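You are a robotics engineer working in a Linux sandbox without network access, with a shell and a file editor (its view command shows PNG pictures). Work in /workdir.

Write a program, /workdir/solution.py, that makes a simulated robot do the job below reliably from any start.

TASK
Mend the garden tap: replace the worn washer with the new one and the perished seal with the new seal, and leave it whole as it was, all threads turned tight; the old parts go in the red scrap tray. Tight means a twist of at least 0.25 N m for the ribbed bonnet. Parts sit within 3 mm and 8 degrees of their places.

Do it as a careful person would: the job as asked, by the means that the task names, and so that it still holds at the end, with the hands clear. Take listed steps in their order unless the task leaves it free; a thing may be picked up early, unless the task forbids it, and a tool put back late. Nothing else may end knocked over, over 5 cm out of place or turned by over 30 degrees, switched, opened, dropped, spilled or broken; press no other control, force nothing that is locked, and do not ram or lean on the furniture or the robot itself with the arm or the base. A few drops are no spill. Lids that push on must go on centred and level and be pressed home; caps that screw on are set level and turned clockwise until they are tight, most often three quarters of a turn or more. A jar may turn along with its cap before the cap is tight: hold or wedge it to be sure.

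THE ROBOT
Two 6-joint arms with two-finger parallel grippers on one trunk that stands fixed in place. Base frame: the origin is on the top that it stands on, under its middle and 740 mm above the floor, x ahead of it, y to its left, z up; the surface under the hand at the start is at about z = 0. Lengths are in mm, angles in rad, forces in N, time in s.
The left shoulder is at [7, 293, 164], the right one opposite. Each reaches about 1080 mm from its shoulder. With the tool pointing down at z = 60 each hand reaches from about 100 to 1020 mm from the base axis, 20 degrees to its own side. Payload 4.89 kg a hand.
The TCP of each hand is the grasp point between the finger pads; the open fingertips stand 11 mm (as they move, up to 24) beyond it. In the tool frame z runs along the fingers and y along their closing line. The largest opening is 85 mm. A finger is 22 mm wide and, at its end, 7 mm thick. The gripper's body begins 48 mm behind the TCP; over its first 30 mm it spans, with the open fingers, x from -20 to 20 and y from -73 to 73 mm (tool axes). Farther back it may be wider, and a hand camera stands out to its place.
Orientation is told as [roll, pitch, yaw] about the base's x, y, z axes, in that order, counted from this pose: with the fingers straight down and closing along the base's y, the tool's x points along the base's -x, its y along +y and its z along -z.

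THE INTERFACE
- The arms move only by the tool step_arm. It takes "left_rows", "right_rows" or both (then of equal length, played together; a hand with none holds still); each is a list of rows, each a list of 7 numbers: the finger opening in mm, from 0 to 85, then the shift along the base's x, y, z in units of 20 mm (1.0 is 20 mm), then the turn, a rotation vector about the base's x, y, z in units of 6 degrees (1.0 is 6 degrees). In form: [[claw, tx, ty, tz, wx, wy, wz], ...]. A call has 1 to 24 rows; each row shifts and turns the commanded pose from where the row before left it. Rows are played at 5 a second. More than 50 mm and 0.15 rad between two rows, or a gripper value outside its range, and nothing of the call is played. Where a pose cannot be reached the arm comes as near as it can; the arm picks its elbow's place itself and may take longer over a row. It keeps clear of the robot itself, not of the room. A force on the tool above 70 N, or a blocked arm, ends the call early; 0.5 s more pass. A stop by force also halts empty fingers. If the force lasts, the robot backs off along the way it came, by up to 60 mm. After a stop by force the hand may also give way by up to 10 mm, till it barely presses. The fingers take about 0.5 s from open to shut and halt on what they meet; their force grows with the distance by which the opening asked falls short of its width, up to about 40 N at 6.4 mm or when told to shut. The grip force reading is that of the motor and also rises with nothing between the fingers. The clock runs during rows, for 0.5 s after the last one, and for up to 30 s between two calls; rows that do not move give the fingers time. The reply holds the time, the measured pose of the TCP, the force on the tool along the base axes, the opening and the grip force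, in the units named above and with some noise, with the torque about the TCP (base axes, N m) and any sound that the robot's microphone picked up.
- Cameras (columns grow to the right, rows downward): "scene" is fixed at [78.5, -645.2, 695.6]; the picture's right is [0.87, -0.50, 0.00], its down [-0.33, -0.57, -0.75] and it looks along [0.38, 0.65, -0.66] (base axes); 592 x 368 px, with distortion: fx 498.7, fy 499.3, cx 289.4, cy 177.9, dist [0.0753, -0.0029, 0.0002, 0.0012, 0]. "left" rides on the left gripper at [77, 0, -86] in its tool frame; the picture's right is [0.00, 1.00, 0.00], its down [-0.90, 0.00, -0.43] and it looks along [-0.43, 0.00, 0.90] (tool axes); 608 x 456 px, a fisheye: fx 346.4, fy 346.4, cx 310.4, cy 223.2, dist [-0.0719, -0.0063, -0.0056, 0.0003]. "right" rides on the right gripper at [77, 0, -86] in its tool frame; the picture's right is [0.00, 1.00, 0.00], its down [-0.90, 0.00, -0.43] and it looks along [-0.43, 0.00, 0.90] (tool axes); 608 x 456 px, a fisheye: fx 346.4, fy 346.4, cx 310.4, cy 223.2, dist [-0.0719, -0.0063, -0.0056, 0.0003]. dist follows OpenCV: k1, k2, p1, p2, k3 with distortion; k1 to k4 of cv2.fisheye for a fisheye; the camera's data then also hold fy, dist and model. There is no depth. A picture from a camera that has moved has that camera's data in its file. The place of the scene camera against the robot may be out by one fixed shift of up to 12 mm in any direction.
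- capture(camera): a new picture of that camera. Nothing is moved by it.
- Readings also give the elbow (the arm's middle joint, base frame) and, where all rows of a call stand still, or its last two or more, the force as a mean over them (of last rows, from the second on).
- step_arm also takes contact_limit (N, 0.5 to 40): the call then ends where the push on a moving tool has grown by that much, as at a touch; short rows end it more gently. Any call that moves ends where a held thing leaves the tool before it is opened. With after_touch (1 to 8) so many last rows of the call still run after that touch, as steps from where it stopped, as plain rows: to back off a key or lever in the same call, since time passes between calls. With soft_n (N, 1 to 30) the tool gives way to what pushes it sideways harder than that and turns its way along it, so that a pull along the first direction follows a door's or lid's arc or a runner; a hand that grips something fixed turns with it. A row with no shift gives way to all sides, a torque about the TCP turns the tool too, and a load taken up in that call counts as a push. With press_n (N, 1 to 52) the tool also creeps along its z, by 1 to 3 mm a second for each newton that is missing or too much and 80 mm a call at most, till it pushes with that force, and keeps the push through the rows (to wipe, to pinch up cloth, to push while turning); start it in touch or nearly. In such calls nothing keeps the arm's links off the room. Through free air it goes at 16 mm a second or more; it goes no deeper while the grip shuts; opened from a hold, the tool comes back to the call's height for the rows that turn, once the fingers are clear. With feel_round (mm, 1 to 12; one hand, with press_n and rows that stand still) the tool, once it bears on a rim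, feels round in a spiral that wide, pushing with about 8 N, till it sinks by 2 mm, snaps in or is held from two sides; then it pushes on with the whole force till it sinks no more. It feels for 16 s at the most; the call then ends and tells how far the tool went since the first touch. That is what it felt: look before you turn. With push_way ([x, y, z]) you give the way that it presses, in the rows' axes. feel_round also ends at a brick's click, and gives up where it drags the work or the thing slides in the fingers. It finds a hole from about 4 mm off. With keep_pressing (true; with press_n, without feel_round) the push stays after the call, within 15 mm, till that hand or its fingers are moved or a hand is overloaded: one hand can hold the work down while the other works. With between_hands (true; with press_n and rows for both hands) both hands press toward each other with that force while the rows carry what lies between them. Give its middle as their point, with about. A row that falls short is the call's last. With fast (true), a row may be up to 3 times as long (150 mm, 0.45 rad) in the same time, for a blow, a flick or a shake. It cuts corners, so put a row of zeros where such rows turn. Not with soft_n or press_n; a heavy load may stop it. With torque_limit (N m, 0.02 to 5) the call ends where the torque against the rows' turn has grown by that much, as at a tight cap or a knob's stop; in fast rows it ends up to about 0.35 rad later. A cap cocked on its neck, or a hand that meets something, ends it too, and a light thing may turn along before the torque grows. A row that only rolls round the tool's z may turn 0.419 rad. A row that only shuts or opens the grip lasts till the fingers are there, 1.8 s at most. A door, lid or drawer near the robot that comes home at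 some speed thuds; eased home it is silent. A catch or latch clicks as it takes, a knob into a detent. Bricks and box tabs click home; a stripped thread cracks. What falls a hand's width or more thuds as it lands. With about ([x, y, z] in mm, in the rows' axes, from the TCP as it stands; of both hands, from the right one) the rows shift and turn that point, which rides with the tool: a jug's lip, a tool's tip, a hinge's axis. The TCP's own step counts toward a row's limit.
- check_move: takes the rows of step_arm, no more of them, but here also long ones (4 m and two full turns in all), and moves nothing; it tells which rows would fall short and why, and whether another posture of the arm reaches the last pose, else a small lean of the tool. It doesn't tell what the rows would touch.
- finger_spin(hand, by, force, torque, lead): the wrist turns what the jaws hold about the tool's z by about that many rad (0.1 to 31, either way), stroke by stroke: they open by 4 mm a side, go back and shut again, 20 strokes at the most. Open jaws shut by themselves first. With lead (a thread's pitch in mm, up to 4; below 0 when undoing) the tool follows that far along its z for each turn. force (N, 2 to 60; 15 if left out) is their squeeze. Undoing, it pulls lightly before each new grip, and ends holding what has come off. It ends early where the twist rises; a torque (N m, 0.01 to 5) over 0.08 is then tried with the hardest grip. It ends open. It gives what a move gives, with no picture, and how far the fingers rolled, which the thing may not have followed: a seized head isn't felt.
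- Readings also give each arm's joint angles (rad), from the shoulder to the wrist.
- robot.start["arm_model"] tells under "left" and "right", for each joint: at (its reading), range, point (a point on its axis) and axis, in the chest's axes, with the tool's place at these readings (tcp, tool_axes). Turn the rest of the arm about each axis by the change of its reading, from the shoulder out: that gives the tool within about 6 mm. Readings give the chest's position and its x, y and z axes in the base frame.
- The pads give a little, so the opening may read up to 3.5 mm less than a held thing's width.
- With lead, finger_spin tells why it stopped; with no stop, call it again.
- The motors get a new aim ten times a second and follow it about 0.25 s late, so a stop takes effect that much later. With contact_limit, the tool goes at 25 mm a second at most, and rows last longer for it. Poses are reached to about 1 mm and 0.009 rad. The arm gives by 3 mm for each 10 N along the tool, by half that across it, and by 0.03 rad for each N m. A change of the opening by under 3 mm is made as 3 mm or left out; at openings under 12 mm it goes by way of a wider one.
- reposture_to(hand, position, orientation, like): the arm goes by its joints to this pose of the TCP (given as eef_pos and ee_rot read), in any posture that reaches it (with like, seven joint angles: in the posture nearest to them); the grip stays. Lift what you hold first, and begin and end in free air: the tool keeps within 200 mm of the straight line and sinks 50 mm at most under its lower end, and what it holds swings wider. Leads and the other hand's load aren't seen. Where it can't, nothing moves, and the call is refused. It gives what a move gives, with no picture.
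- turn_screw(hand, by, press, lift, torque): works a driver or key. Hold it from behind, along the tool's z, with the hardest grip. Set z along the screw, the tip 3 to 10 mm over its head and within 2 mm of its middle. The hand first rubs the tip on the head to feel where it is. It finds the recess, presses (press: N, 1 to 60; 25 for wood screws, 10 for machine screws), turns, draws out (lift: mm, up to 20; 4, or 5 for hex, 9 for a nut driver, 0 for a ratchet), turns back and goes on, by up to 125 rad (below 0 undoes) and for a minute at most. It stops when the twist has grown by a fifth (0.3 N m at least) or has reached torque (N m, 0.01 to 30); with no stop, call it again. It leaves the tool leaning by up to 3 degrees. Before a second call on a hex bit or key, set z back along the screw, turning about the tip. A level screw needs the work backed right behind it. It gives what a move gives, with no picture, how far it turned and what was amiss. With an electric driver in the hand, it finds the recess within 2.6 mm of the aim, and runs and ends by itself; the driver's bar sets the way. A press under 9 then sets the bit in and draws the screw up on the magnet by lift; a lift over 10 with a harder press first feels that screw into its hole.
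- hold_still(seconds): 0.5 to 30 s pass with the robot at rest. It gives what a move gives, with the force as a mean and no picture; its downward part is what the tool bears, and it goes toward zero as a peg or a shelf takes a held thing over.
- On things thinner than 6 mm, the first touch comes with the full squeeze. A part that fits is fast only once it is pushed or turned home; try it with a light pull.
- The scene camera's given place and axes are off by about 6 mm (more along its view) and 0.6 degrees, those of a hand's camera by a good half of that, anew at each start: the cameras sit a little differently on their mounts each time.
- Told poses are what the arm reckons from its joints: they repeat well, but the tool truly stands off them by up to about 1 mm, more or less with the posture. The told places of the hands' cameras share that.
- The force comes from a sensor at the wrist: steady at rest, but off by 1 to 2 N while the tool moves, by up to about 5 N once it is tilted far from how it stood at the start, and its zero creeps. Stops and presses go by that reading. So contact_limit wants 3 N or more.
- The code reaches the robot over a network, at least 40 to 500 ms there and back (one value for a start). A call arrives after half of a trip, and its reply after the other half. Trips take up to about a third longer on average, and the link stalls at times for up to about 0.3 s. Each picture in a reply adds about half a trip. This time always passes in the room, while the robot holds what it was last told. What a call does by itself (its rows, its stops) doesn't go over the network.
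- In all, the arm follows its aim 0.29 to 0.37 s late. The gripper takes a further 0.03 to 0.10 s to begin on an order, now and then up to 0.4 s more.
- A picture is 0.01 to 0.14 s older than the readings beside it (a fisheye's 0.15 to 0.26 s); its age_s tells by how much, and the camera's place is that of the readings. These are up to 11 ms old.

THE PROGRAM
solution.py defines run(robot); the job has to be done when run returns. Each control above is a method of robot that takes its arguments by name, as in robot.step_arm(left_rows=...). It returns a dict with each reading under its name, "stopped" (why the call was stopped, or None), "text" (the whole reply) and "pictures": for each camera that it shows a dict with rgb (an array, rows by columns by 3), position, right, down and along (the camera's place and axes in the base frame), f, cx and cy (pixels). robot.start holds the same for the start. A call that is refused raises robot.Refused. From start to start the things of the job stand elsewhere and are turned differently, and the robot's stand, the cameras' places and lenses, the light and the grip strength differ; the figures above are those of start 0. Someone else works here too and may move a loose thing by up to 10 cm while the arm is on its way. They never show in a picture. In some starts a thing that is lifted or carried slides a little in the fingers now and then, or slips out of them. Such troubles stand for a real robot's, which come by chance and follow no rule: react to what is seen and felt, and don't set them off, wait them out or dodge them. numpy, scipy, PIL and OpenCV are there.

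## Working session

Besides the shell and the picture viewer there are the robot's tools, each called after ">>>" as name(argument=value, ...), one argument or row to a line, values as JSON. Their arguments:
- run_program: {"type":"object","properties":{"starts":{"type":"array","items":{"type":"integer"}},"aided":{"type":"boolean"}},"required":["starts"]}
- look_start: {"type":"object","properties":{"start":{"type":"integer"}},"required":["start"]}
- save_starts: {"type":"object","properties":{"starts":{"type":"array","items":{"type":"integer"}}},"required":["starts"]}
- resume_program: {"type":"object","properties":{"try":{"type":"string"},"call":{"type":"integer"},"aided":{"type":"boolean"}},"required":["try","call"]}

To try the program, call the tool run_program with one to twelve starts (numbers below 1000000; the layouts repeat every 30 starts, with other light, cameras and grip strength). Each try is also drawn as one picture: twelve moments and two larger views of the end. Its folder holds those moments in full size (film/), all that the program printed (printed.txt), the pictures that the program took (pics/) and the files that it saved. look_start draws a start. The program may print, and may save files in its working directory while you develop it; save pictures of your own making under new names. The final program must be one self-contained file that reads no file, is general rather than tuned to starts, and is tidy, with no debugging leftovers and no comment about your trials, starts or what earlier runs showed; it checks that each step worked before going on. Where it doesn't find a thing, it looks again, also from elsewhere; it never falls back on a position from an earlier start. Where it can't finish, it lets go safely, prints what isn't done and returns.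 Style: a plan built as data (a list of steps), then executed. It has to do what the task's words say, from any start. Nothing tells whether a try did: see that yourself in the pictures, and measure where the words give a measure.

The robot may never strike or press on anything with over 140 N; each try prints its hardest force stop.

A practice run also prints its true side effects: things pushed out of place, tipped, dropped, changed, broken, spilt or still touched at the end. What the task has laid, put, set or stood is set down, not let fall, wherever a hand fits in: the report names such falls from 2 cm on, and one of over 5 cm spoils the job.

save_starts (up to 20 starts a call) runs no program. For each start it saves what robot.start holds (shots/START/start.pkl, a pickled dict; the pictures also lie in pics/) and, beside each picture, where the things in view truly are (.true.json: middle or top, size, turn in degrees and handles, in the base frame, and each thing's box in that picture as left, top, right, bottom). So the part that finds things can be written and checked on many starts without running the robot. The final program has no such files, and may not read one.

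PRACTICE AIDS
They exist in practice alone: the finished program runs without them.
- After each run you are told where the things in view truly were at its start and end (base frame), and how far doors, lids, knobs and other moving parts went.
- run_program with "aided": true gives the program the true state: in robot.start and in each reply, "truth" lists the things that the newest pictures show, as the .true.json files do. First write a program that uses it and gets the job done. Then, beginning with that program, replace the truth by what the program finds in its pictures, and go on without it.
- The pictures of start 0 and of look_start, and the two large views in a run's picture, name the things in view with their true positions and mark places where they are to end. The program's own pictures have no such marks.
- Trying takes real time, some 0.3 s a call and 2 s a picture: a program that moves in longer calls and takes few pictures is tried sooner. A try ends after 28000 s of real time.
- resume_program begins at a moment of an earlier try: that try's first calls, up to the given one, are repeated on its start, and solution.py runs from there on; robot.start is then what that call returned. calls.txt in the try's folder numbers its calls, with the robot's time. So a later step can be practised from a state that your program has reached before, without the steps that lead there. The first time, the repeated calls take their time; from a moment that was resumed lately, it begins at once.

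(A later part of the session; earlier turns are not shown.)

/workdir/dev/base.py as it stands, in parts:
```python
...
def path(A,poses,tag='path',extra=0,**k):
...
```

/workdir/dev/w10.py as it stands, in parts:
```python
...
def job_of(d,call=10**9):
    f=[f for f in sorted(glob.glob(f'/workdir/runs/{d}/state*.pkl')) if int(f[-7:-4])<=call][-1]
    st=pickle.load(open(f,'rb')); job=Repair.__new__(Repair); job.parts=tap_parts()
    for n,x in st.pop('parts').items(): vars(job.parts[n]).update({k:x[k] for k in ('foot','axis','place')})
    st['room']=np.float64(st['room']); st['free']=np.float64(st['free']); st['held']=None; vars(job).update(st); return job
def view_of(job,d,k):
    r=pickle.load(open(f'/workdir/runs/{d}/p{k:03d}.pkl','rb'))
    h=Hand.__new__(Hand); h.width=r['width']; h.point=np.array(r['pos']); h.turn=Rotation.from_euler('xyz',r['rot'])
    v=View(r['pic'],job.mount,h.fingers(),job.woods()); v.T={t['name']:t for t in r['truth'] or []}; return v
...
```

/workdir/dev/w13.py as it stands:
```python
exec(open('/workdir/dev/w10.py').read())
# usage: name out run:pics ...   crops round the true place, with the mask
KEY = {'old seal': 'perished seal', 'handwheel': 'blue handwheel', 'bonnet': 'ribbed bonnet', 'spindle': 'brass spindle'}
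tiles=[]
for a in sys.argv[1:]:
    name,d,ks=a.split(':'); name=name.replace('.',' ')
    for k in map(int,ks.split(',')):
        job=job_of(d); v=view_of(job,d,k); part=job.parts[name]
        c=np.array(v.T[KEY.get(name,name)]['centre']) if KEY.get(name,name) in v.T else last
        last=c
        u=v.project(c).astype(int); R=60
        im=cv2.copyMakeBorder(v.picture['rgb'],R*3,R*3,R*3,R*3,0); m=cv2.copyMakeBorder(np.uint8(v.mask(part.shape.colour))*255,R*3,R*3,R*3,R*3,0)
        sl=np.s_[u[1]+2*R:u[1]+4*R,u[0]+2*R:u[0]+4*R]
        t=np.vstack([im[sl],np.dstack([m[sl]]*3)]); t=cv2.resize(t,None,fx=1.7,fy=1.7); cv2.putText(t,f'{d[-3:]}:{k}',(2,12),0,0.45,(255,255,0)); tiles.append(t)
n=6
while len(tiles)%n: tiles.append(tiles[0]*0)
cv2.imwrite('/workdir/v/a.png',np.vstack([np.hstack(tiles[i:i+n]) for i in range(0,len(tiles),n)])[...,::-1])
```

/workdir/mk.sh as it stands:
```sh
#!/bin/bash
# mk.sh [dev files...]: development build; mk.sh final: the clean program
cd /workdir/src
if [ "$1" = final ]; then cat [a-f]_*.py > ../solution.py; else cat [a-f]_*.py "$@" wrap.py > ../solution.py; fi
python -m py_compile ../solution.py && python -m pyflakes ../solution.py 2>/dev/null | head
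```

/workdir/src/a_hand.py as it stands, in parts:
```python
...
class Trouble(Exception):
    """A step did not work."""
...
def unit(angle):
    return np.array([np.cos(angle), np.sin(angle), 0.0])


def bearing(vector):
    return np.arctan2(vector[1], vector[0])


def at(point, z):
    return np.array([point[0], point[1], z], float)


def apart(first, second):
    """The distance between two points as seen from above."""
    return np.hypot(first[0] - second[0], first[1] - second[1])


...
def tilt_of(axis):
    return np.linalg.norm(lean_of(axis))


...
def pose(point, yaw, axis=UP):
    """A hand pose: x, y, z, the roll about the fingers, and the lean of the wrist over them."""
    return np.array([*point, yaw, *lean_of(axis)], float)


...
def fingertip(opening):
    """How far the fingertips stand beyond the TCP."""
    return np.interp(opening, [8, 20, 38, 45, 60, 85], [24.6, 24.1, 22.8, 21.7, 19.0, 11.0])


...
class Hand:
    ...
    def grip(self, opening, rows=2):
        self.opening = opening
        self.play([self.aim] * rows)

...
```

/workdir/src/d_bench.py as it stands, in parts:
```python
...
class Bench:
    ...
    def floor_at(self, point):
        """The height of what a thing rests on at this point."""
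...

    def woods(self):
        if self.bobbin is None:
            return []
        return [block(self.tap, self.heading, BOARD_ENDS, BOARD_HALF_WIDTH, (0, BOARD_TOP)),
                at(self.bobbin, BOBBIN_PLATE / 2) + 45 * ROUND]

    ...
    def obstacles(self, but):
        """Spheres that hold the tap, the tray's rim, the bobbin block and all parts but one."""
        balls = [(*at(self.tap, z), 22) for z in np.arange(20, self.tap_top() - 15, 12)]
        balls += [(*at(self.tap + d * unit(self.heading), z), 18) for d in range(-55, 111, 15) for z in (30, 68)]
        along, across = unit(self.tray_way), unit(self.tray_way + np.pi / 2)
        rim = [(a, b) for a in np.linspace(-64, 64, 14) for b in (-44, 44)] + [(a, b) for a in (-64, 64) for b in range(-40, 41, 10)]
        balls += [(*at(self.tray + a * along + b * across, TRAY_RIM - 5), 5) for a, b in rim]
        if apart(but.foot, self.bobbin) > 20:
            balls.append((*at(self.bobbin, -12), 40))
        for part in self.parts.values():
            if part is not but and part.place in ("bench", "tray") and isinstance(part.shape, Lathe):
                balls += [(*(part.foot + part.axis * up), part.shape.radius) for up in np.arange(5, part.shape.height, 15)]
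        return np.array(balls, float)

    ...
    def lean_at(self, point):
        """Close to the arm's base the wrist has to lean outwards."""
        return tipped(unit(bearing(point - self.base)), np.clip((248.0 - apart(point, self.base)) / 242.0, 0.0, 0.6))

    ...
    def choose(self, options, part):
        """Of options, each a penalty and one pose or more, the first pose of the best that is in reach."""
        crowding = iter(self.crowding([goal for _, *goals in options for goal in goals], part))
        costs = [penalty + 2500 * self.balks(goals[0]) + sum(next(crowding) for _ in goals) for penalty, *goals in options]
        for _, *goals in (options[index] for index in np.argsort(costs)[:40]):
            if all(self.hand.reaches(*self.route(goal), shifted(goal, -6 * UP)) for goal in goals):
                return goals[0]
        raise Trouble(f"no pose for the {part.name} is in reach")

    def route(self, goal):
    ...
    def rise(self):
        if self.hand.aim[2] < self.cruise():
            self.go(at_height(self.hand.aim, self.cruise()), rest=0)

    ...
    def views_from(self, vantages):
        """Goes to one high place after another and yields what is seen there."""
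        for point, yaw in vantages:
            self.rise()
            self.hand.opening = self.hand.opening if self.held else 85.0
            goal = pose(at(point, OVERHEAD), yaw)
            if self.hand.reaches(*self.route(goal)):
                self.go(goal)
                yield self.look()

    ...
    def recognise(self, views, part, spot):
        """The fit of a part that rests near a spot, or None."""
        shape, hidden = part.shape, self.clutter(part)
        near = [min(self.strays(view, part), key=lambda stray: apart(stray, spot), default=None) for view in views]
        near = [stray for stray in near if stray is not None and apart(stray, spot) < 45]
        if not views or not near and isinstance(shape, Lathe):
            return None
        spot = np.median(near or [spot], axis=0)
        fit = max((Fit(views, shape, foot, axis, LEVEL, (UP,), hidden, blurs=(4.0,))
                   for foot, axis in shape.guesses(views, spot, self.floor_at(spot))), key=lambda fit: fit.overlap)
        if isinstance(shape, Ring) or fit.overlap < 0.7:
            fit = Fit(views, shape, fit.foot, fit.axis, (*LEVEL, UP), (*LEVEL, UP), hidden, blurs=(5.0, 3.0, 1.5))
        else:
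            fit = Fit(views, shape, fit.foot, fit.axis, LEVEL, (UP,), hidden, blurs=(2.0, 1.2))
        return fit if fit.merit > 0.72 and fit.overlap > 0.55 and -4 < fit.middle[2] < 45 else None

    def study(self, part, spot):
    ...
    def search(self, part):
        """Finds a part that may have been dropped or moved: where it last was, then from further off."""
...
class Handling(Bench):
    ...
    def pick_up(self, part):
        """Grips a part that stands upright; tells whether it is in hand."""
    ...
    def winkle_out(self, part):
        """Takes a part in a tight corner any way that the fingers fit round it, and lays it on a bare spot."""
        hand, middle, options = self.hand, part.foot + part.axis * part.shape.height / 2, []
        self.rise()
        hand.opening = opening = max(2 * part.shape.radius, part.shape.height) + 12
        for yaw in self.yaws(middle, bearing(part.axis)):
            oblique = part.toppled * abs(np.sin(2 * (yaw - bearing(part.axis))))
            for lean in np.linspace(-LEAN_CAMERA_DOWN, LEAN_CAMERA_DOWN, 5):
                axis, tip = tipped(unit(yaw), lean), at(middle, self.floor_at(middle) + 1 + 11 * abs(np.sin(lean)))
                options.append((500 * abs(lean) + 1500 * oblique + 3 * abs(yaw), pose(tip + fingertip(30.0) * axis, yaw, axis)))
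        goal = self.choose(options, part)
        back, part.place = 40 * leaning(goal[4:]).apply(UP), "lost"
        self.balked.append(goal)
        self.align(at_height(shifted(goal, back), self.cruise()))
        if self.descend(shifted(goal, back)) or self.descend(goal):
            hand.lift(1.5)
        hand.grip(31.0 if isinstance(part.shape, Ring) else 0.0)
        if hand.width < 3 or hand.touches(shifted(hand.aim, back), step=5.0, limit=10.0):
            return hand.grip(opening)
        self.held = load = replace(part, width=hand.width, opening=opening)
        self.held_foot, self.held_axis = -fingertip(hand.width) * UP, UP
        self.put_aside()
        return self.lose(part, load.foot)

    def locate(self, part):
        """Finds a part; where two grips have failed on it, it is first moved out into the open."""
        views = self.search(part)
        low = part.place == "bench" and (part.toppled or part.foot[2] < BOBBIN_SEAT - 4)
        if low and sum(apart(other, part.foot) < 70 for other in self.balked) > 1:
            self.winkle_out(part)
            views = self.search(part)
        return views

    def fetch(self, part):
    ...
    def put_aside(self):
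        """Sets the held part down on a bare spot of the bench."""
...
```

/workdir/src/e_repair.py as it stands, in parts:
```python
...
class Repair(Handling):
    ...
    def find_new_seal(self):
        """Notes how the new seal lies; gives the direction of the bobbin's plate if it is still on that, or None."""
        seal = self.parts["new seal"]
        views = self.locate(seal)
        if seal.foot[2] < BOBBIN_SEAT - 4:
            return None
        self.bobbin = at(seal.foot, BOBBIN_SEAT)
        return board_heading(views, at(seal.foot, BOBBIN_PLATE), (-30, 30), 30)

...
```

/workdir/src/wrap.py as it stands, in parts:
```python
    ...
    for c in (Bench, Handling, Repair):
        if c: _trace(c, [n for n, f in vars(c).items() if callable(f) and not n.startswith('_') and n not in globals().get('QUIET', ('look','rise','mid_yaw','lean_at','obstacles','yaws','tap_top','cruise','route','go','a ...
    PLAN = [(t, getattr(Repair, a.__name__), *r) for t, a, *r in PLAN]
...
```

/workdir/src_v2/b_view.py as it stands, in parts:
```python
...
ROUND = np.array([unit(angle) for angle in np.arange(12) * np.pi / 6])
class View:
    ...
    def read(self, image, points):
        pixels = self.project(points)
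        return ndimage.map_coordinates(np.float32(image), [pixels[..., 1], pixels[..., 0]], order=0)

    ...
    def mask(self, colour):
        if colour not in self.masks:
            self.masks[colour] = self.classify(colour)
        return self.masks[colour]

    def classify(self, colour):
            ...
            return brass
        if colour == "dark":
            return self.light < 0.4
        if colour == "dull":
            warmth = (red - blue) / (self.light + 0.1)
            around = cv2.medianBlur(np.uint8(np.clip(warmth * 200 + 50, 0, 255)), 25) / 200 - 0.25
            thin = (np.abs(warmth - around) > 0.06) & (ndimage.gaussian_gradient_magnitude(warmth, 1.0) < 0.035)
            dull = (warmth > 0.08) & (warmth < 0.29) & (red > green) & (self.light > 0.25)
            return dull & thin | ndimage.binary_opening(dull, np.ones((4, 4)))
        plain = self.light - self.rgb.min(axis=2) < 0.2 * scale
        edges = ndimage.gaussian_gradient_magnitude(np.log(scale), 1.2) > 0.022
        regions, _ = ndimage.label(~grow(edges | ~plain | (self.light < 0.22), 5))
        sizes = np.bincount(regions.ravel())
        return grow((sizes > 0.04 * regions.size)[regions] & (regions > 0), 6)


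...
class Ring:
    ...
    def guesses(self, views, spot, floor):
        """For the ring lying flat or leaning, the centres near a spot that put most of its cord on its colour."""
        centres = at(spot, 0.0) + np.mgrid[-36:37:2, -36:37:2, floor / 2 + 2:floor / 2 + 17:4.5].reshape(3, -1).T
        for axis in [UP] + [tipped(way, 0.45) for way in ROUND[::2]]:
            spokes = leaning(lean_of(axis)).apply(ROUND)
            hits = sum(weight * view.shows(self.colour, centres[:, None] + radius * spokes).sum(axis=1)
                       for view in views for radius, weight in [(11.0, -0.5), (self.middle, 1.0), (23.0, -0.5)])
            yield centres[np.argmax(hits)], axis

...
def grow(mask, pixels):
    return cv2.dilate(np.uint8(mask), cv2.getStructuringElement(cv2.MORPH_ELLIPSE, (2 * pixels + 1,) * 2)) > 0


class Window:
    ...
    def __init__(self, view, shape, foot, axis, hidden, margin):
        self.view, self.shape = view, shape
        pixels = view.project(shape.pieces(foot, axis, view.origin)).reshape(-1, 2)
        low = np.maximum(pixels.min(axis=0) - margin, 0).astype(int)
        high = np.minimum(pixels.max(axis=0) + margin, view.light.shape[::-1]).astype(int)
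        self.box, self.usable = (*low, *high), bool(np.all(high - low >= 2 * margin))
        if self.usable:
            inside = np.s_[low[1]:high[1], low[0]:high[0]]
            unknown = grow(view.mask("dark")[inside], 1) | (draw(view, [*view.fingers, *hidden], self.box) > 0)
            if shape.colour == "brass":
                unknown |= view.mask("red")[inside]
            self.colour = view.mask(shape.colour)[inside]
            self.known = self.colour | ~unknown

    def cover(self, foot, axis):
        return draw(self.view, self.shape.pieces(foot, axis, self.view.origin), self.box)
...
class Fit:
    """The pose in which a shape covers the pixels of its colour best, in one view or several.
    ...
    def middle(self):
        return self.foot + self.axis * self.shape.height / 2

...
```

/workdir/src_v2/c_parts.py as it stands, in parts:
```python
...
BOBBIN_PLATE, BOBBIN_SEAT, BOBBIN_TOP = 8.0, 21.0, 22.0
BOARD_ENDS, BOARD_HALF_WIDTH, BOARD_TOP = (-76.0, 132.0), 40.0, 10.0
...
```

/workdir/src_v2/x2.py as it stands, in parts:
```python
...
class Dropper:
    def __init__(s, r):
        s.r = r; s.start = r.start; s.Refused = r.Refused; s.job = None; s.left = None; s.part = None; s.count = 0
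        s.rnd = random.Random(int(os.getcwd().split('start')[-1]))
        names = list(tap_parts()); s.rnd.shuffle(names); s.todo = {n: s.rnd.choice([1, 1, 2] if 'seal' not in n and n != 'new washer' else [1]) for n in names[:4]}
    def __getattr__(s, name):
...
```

```bash
cd /workdir && python - <<'E'
def edit(p, pairs):
    s=open(p).read()
    for a,b in pairs:
        assert s.count(a)==1,(s.count(a),a)
        s=s.replace(a,b)
    open(p,'w').write(s)
edit('src/b_view.py',[
('''            if shape.colour == "brass":
                unknown |= view.mask("red")[inside]
            self.colour = view.mask(shape.colour)[inside]
''','''            self.colour = view.mask(shape.colour)[inside]
            if shape.colour == "brass":
                unknown |= view.mask("red")[inside] & grow(self.colour, 2)
'''),
('''            return dull & thin | ndimage.binary_opening(dull, np.ones((4, 4)))
''','''            on_red = (cv2.medianBlur(np.uint8(self.mask("red")), 41) > 0) & ndimage.binary_fill_holes(self.mask("red"))
            return np.where(on_red, (redness < 0.26) & (red > green), dull & thin | ndimage.binary_opening(dull, np.ones((4, 4))))
'''),
])
edit('src/d_bench.py',[
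('''        return fit if fit.merit > 0.72 and fit.overlap > 0.55 and -4 < fit.middle[2] < 45 else None
''','''        plain = fit.merit > 0.72 and fit.overlap > 0.55
        partial = fit.alone > 0.92 and fit.seen > 0.5 and fit.overlap > 0.3
        return fit if (plain or partial) and -4 < fit.middle[2] < 45 else None
'''),
])
E
python dev/w13.py old.seal:060_start210:24,25,26,28 old.seal:060_start215:36,37; (time python dev/w14.py spindle:060_start239:8 old.seal:060_start2[13]?:8 old.seal:057_start1[89]?:14 new.washer:0[56][07]_start???:12 worn.washer:0[56][07]_start???:6 spindle:057_start???:10 new.seal:0[56][07]_start???:5 bonnet:0[56][067]_start???:8 handwheel:0[56][07]_start???:6) > v/w14.txt 2>&1; grep -c GOOD v/w14.txt; grep -v "^GOOD\|^none" v/w14.txt | cut -c1-130
```

```text
108
miss 234 old seal 27 off  16 sc 1.00 al 0.75 seen 0.34 ov 0.69 err [ 12.   -0.9 -28.7] z 88 tilt 40/79 3s
miss 234 old seal 48 off  16 sc 1.00 al 0.76 seen 0.34 ov 0.71 err [ 12.4  -0.8 -28.6] z 88 tilt 39/79 3s
miss 234 old seal 69 off  16 sc 1.00 al 0.75 seen 0.33 ov 0.69 err [ 12.3  -0.9 -28.3] z 88 tilt 39/79 3s
FALSE 230 worn washer 22 off  38 sc 0.46 al 0.99 seen 0.61 ov 0.40 err [ 4.7 -1.8 -7.1] z 22 tilt 116/135 2s
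FALSE 230 worn washer 28 off   6 sc 0.39 al 0.99 seen 0.72 ov 0.33 err [ 4.5 -1.3 -7.9] z 22 tilt 118/135 2s
FALSE 230 worn washer 44 off   6 sc 0.39 al 0.99 seen 0.71 ov 0.32 err [ 4.4 -1.3 -8.2] z 22 tilt 114/135 2s
FALSE 230 worn washer 60 off   7 sc 0.39 al 0.99 seen 0.71 ov 0.33 err [ 4.6 -1.1 -8.1] z 22 tilt 114/135 2s
miss 196 spindle 13 off  34 sc 0.23 al 0.85 seen 0.59 ov 0.20 err [  21.4   60.2 -103.9] z 125 tilt 87/0 3s
miss 196 spindle 34 off  30 sc 0.31 al 0.86 seen 0.96 ov 0.25 err [  41.3   37.9 -126.1] z 126 tilt 99/17 3s
miss 196 spindle [38, 39, 40] off 44 nothing z 126 tilt 17
FALSE 224 new seal 32 off   2 sc 0.95 al 0.78 seen 0.59 ov 0.57 err [ -1.4  -6.4 -13.5] z 16 tilt 29/53 3s
miss 181 bonnet [65, 66, 67] off 1 nothing z 118 tilt 0
miss 181 bonnet [90, 91, 92] off 1 nothing z 118 tilt 0

real	4m13.847s
user	8m21.713s
sys	0m1.010s
```

View /workdir/v/a.png

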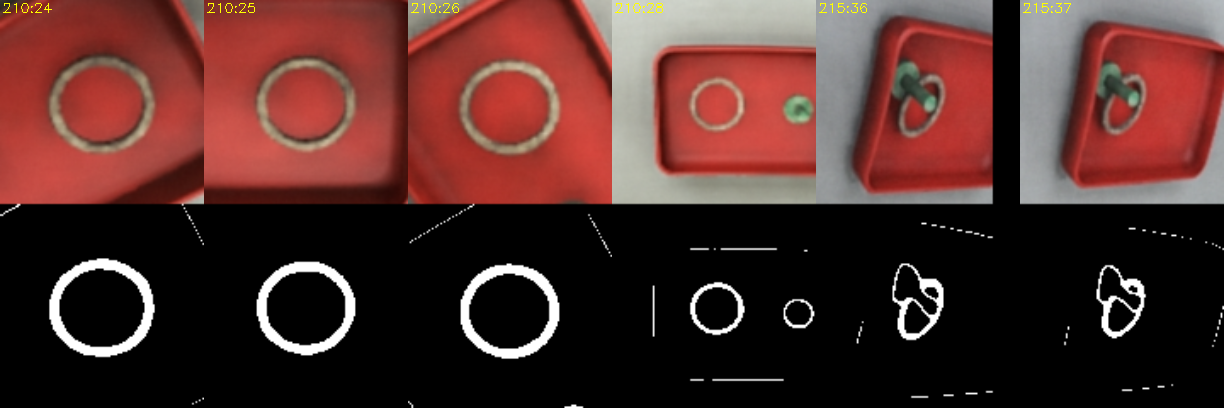

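```bash
cd /workdir && sed -i 's/for axis in \[UP\] + \[tipped(way, 0.45) for way in ROUND\[::2\]\]:/for axis in [UP] + [tipped(way, tilt) for way in ROUND[::2] for tilt in (0.45, 1.0)]:/; s/floor \/ 2 + 2:floor \/ 2 + 17:4.5\]/floor \/ 2 + 2:floor \/ 2 + 21:4.5]/' src/b_view.py && cat > dev/w15.py <<'E'
exec(open('/workdir/dev/w10.py').read())
for d in sorted(glob.glob('/workdir/runs/05[67]_*')+glob.glob('/workdir/runs/06*_*')):
    d=os.path.basename(d); L=open(f'/workdir/runs/{d}/log.txt').read().split('\n')
    for i,l in enumerate(L):
        if l.startswith("> sight ['old seal'"):
            k=int(re.search(r'PIC (\d+)',L[i+1]).group(1)); job=job_of(d); v=view_of(job,d,k); c=np.array(v.T['perished seal']['centre'])
            f=Fit([v],job.parts['old seal'].shape,c+[4,2,0],blurs=(5.0,2.5,1.2))
            red=v.mask('red'); r,g,b=np.moveaxis(v.rgb,2,0); rn=(r-g-0.8*np.maximum(g-b,0))/(v.light+0.15)
            print(d,k,f'sc {f.score:.2f} al {f.alone:.2f} ov {f.overlap:.2f}',f.foot-c,'tray redness',np.percentile(v.read(rn,c+8*ROUND),[0,50]).round(2)*100,'ring',np.percentile(v.read(rn,c+16.8*ROUND),[50,90])*100)
E
python dev/w15.py
```

```text
056_start153 22 sc 0.94 al 1.00 ov 0.81 [-1.  -0.2  0. ] tray redness [52. 55.] ring [ 5.9 14. ]
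056_start155 22 sc 0.94 al 1.00 ov 0.80 [-0.6  1.3  0. ] tray redness [58. 60.] ring [11.8 19. ]
056_start158 22 sc 0.99 al 1.00 ov 0.85 [-0.1 -0.6  0. ] tray redness [49. 51.] ring [5.1 7.3]
056_start159 23 sc 0.94 al 1.00 ov 0.82 [-0.5 -1.6  0. ] tray redness [51. 53.] ring [ 6.3 26.2]
056_start161 22 sc 0.96 al 1.00 ov 0.83 [ 1.  -1.1  0. ] tray redness [51. 54.] ring [ 6.8 19.5]
056_start164 22 sc 0.97 al 1.00 ov 0.83 [-0.9 -0.3  0. ] tray redness [52. 54.] ring [ 7.  12.4]
056_start167 22 sc 0.92 al 1.00 ov 0.78 [-1.4  1.5  0. ] tray redness [58. 60.] ring [15.5 41.8]
056_start170 22 sc 0.96 al 1.00 ov 0.83 [-0.3  0.   0. ] tray redness [50. 54.] ring [6.3 7.7]
056_start171 24 sc 0.96 al 1.00 ov 0.82 [-0.8 -0.   0. ] tray redness [51. 53.] ring [6.2 9.8]
056_start174 22 sc 0.97 al 1.00 ov 0.83 [-0.8  0.6  0. ] tray redness [53. 54.] ring [ 7.7 13.1]
056_start178 22 sc 0.97 al 1.00 ov 0.83 [-1.2 -0.5  0. ] tray redness [53. 55.] ring [ 6.6 17.8]
056_start179 22 sc 0.95 al 1.00 ov 0.81 [-0.1 -0.1  0. ] tray redness [53. 54.] ring [8. 9.]
057_start180 27 sc 0.95 al 1.00 ov 0.80 [-1.2  1.1  0. ] tray redness [51. 55.] ring [11.1 29. ]
057_start181 33 sc 0.96 al 1.00 ov 0.81 [-0.4 -0.3  0. ] tray redness [52. 55.] ring [7.2 8.1]
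057_start186 30 sc 0.96 al 1.00 ov 0.83 [-0.6 -0.   0. ] tray redness [52. 54.] ring [4.3 6.2]
057_start195 24 sc 0.93 al 1.00 ov 0.79 [-1.4 -1.2  0. ] tray redness [52. 55.] ring [12.6 27.1]
060_start210 24 sc 0.93 al 1.00 ov 0.80 [0. 1. 0.] tray redness [56. 58.] ring [ 7.4 19.7]
060_start213 38 sc 0.95 al 1.00 ov 0.81 [ 1.5 -0.8  0. ] tray redness [55. 59.] ring [11.4 18.2]
060_start221 145 sc 0.96 al 1.00 ov 0.82 [-0.9  0.1  0. ] tray redness [57. 60.] ring [ 9.5 14.5]
060_start224 24 sc 0.96 al 1.00 ov 0.82 [ 0.2 -0.5  0. ] tray redness [50. 54.] ring [3.5 7.2]
060_start227 30 sc 0.97 al 1.00 ov 0.81 [-0.4 -0.3  0. ] tray redness [52. 55.] ring [6.8 9.1]
```

```bash
cd /workdir && cat > dev/ed.py <<'E'
def edit(p, pairs):
    p='/workdir/src/'+p; s=open(p).read()
    for a,b in pairs:
        assert s.count(a)==1,(s.count(a),a)
        s=s.replace(a,b)
    open(p,'w').write(s)
E
python - <<'E'
import sys; sys.path.insert(0,'/workdir/dev')
from ed import edit
edit('b_view.py',[('redness < 0.26','redness < 0.33')])
edit('d_bench.py',[
('''    def woods(self):''','''    def on_bobbin(self, part):
        """Whether a part is on the bobbin, or rests so high that the bobbin must have been moved there."""
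        floor = self.floor_at(part.foot)
        return floor == BOBBIN_TOP or part.foot[2] - part.shape.rise(tilt_of(part.axis)) > floor + 12

    def woods(self):'''),
('''        """Spheres that hold the tap, the tray's rim, the bobbin block and all parts but one."""''',
 '''        """Spheres that hold the tap, the edges of board and tray, the bobbin block and all parts but one."""'''),
('''        if apart(but.foot, self.bobbin) > 20:
''','''        if but.foot[2] < 60 and self.floor_at(but.foot) != BOARD_TOP:
            sides = [side * (BOARD_HALF_WIDTH - 5) * unit(self.heading + np.pi / 2) for side in (1, -1)]
            balls += [(*at(self.tap + d * unit(self.heading) + side, 5), 5) for d in np.arange(*BOARD_ENDS, 10) + 4 for side in sides]
        if apart(but.foot, self.bobbin) > 20:
'''),
('''        raise Trouble(f"no pose for the {part.name} is in reach")
''','''        if part is not self.held:
            part.place, self.balked = "lost", [goals[0], goals[0]]
        raise Trouble(f"no pose for the {part.name} is in reach")
'''),
('''            oblique = part.toppled * abs(np.sin(2 * (yaw - bearing(part.axis))))
''','''            oblique = (tilt_of(part.axis) > 0.3) * abs(np.sin((1 if supple else 2) * (yaw - bearing(part.axis))))
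'''),
('''                options.append((500 * abs(lean) + 1500 * oblique + 3 * abs(yaw), pose(tip + fingertip(30.0) * axis, yaw, axis)))
''','''                penalty = 700 * np.linalg.norm(axis - self.lean_at(middle)) + 1500 * oblique + 3 * abs(yaw)
                options.append((penalty, pose(tip + fingertip(30.0) * axis, yaw, axis)))
'''),
('''        self.rise()
        hand.opening = opening = max(2 * part.shape.radius, part.shape.height) + 12
''','''        opening, supple = max(2 * part.shape.radius, part.shape.height) + 12, isinstance(part.shape, Ring)
        self.rise()
        hand.opening = opening
'''),
('''hand.grip(31.0 if isinstance(part.shape, Ring) else 0.0)''','''hand.grip(31.0 if supple else 0.0)'''),
('''        """Finds a part; where two grips have failed on it, it is first moved out into the open."""
        views = self.search(part)
        low = part.place == "bench" and (part.toppled or part.foot[2] < BOBBIN_SEAT - 4)
        if low and sum(apart(other, part.foot) < 70 for other in self.balked) > 1:
            self.winkle_out(part)
            views = self.search(part)
        return views
''','''        """Finds a part; if it cannot be gripped as it lies, first moves a part that is in the way, or else itself."""
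        views = self.search(part)
        propped = isinstance(part.shape, Ring) and tilt_of(part.axis) > 0.55
        stuck = sum(apart(goal, part.foot) < 70 for goal in self.balked) > 1 and (part.toppled or not self.on_bobbin(part))
        if part.place == "tray" or not (propped or stuck):
            return views
        beside = [other for other in self.parts.values() if other is not part and apart(other.foot, part.foot) < 55
                  and other.place == "bench" and isinstance(other.shape, Lathe) and not other.toppled]
        if beside and self.pick_up(beside[0]):
            self.put_aside()
        else:
            self.winkle_out(part)
        return self.search(part)
'''),
])
edit('e_repair.py',[
('''        if seal.foot[2] < BOBBIN_SEAT - 4:
            return None
''','''        if not self.on_bobbin(seal):
            return None
'''),
])
E
sed -i "s/'hooking','lose'/'hooking','lose','on_bobbin'/" src/wrap.py; ./mk.sh x2.py; grep -n "on_bobbin\|self.bobbin" src/*.py | cut -c1-170
```

```text
src/d_bench.py:51:        self.tap = self.heading = self.home = self.across = self.tray = self.tray_way = self.bobbin = None
src/d_bench.py:79:        if apart(point, self.bobbin) < 12:
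src/d_bench.py:86:    def on_bobbin(self, part):
src/d_bench.py:92:        if self.bobbin is None:
src/d_bench.py:95:                at(self.bobbin, BOBBIN_PLATE / 2) + 45 * ROUND]
src/d_bench.py:116:        if apart(but.foot, self.bobbin) > 20:
src/d_bench.py:117:            balls.append((*at(self.bobbin, -12), 40))
src/d_bench.py:478:        stuck = sum(apart(goal, part.foot) < 70 for goal in self.balked) > 1 and (part.toppled or not self.on_bobbin(part))
src/d_bench.py:529:        for point, distance in [(foot, 85) for foot in taken] + [(self.bobbin, 110), (self.tray, 125), (self.tap, 105)]:
src/e_repair.py:52:                (self.tray, self.tray_way), (washer.foot, seal.foot), self.bobbin = trays[-1], feet, feet[1]
src/e_repair.py:219:        if not self.on_bobbin(seal):
src/e_repair.py:221:        self.bobbin = at(seal.foot, BOBBIN_SEAT)
src/e_repair.py:227:        if washer.place != "bench" or apart(washer.foot, self.bobbin) > 6:
src/e_repair.py:233:            self.set_down(self.over(at(self.bobbin, BOBBIN_TOP)), "bench")
src/e_repair.py:234:        lean, hand.opening = self.lean_at(self.bobbin), 46.0
src/e_repair.py:235:        goal = self.choose([(5 * abs(yaw) + 4000 * (lean @ unit(yaw + np.pi / 2)) ** 2, pose(self.bobbin + 17 * lean, yaw, lean))
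src/e_repair.py:236:                            for yaw in self.yaws(self.bobbin, flats, FLAT)], seal)
src/e_repair.py:238:        wall = self.choose([(3 * abs(yaw) - 5000 * lean @ high, pose(self.bobbin + 11 * high + 25 * lean, yaw, lean))
src/e_repair.py:239:                            for high in highs for yaw in self.yaws(self.bobbin, bearing(high) + np.pi / 2, np.pi)], seal)
src/e_repair.py:240:        high = unit(bearing(wall[:3] - 25 * lean - self.bobbin))
src/wrap.py:64:            if _n == 'survey': P('SURVEY', self.mount[:3], np.degrees(self.mount[3:]), self.tap, self.heading, self.tray, self.bobbin, self.parts['new wash
src/wrap.py:72:        if c: _trace(c, [n for n, f in vars(c).items() if callable(f) and not n.startswith('_') and n not in globals().get('QUIET', ('look','rise','mid_yaw
```

```bash
cd /workdir && sed -i 's/for n in names\[:4\]}/for n in [n for n in names if n != "handwheel"][:3]}/' src/x2.py && ./mk.sh x2.py
```

```text
(no output)
```

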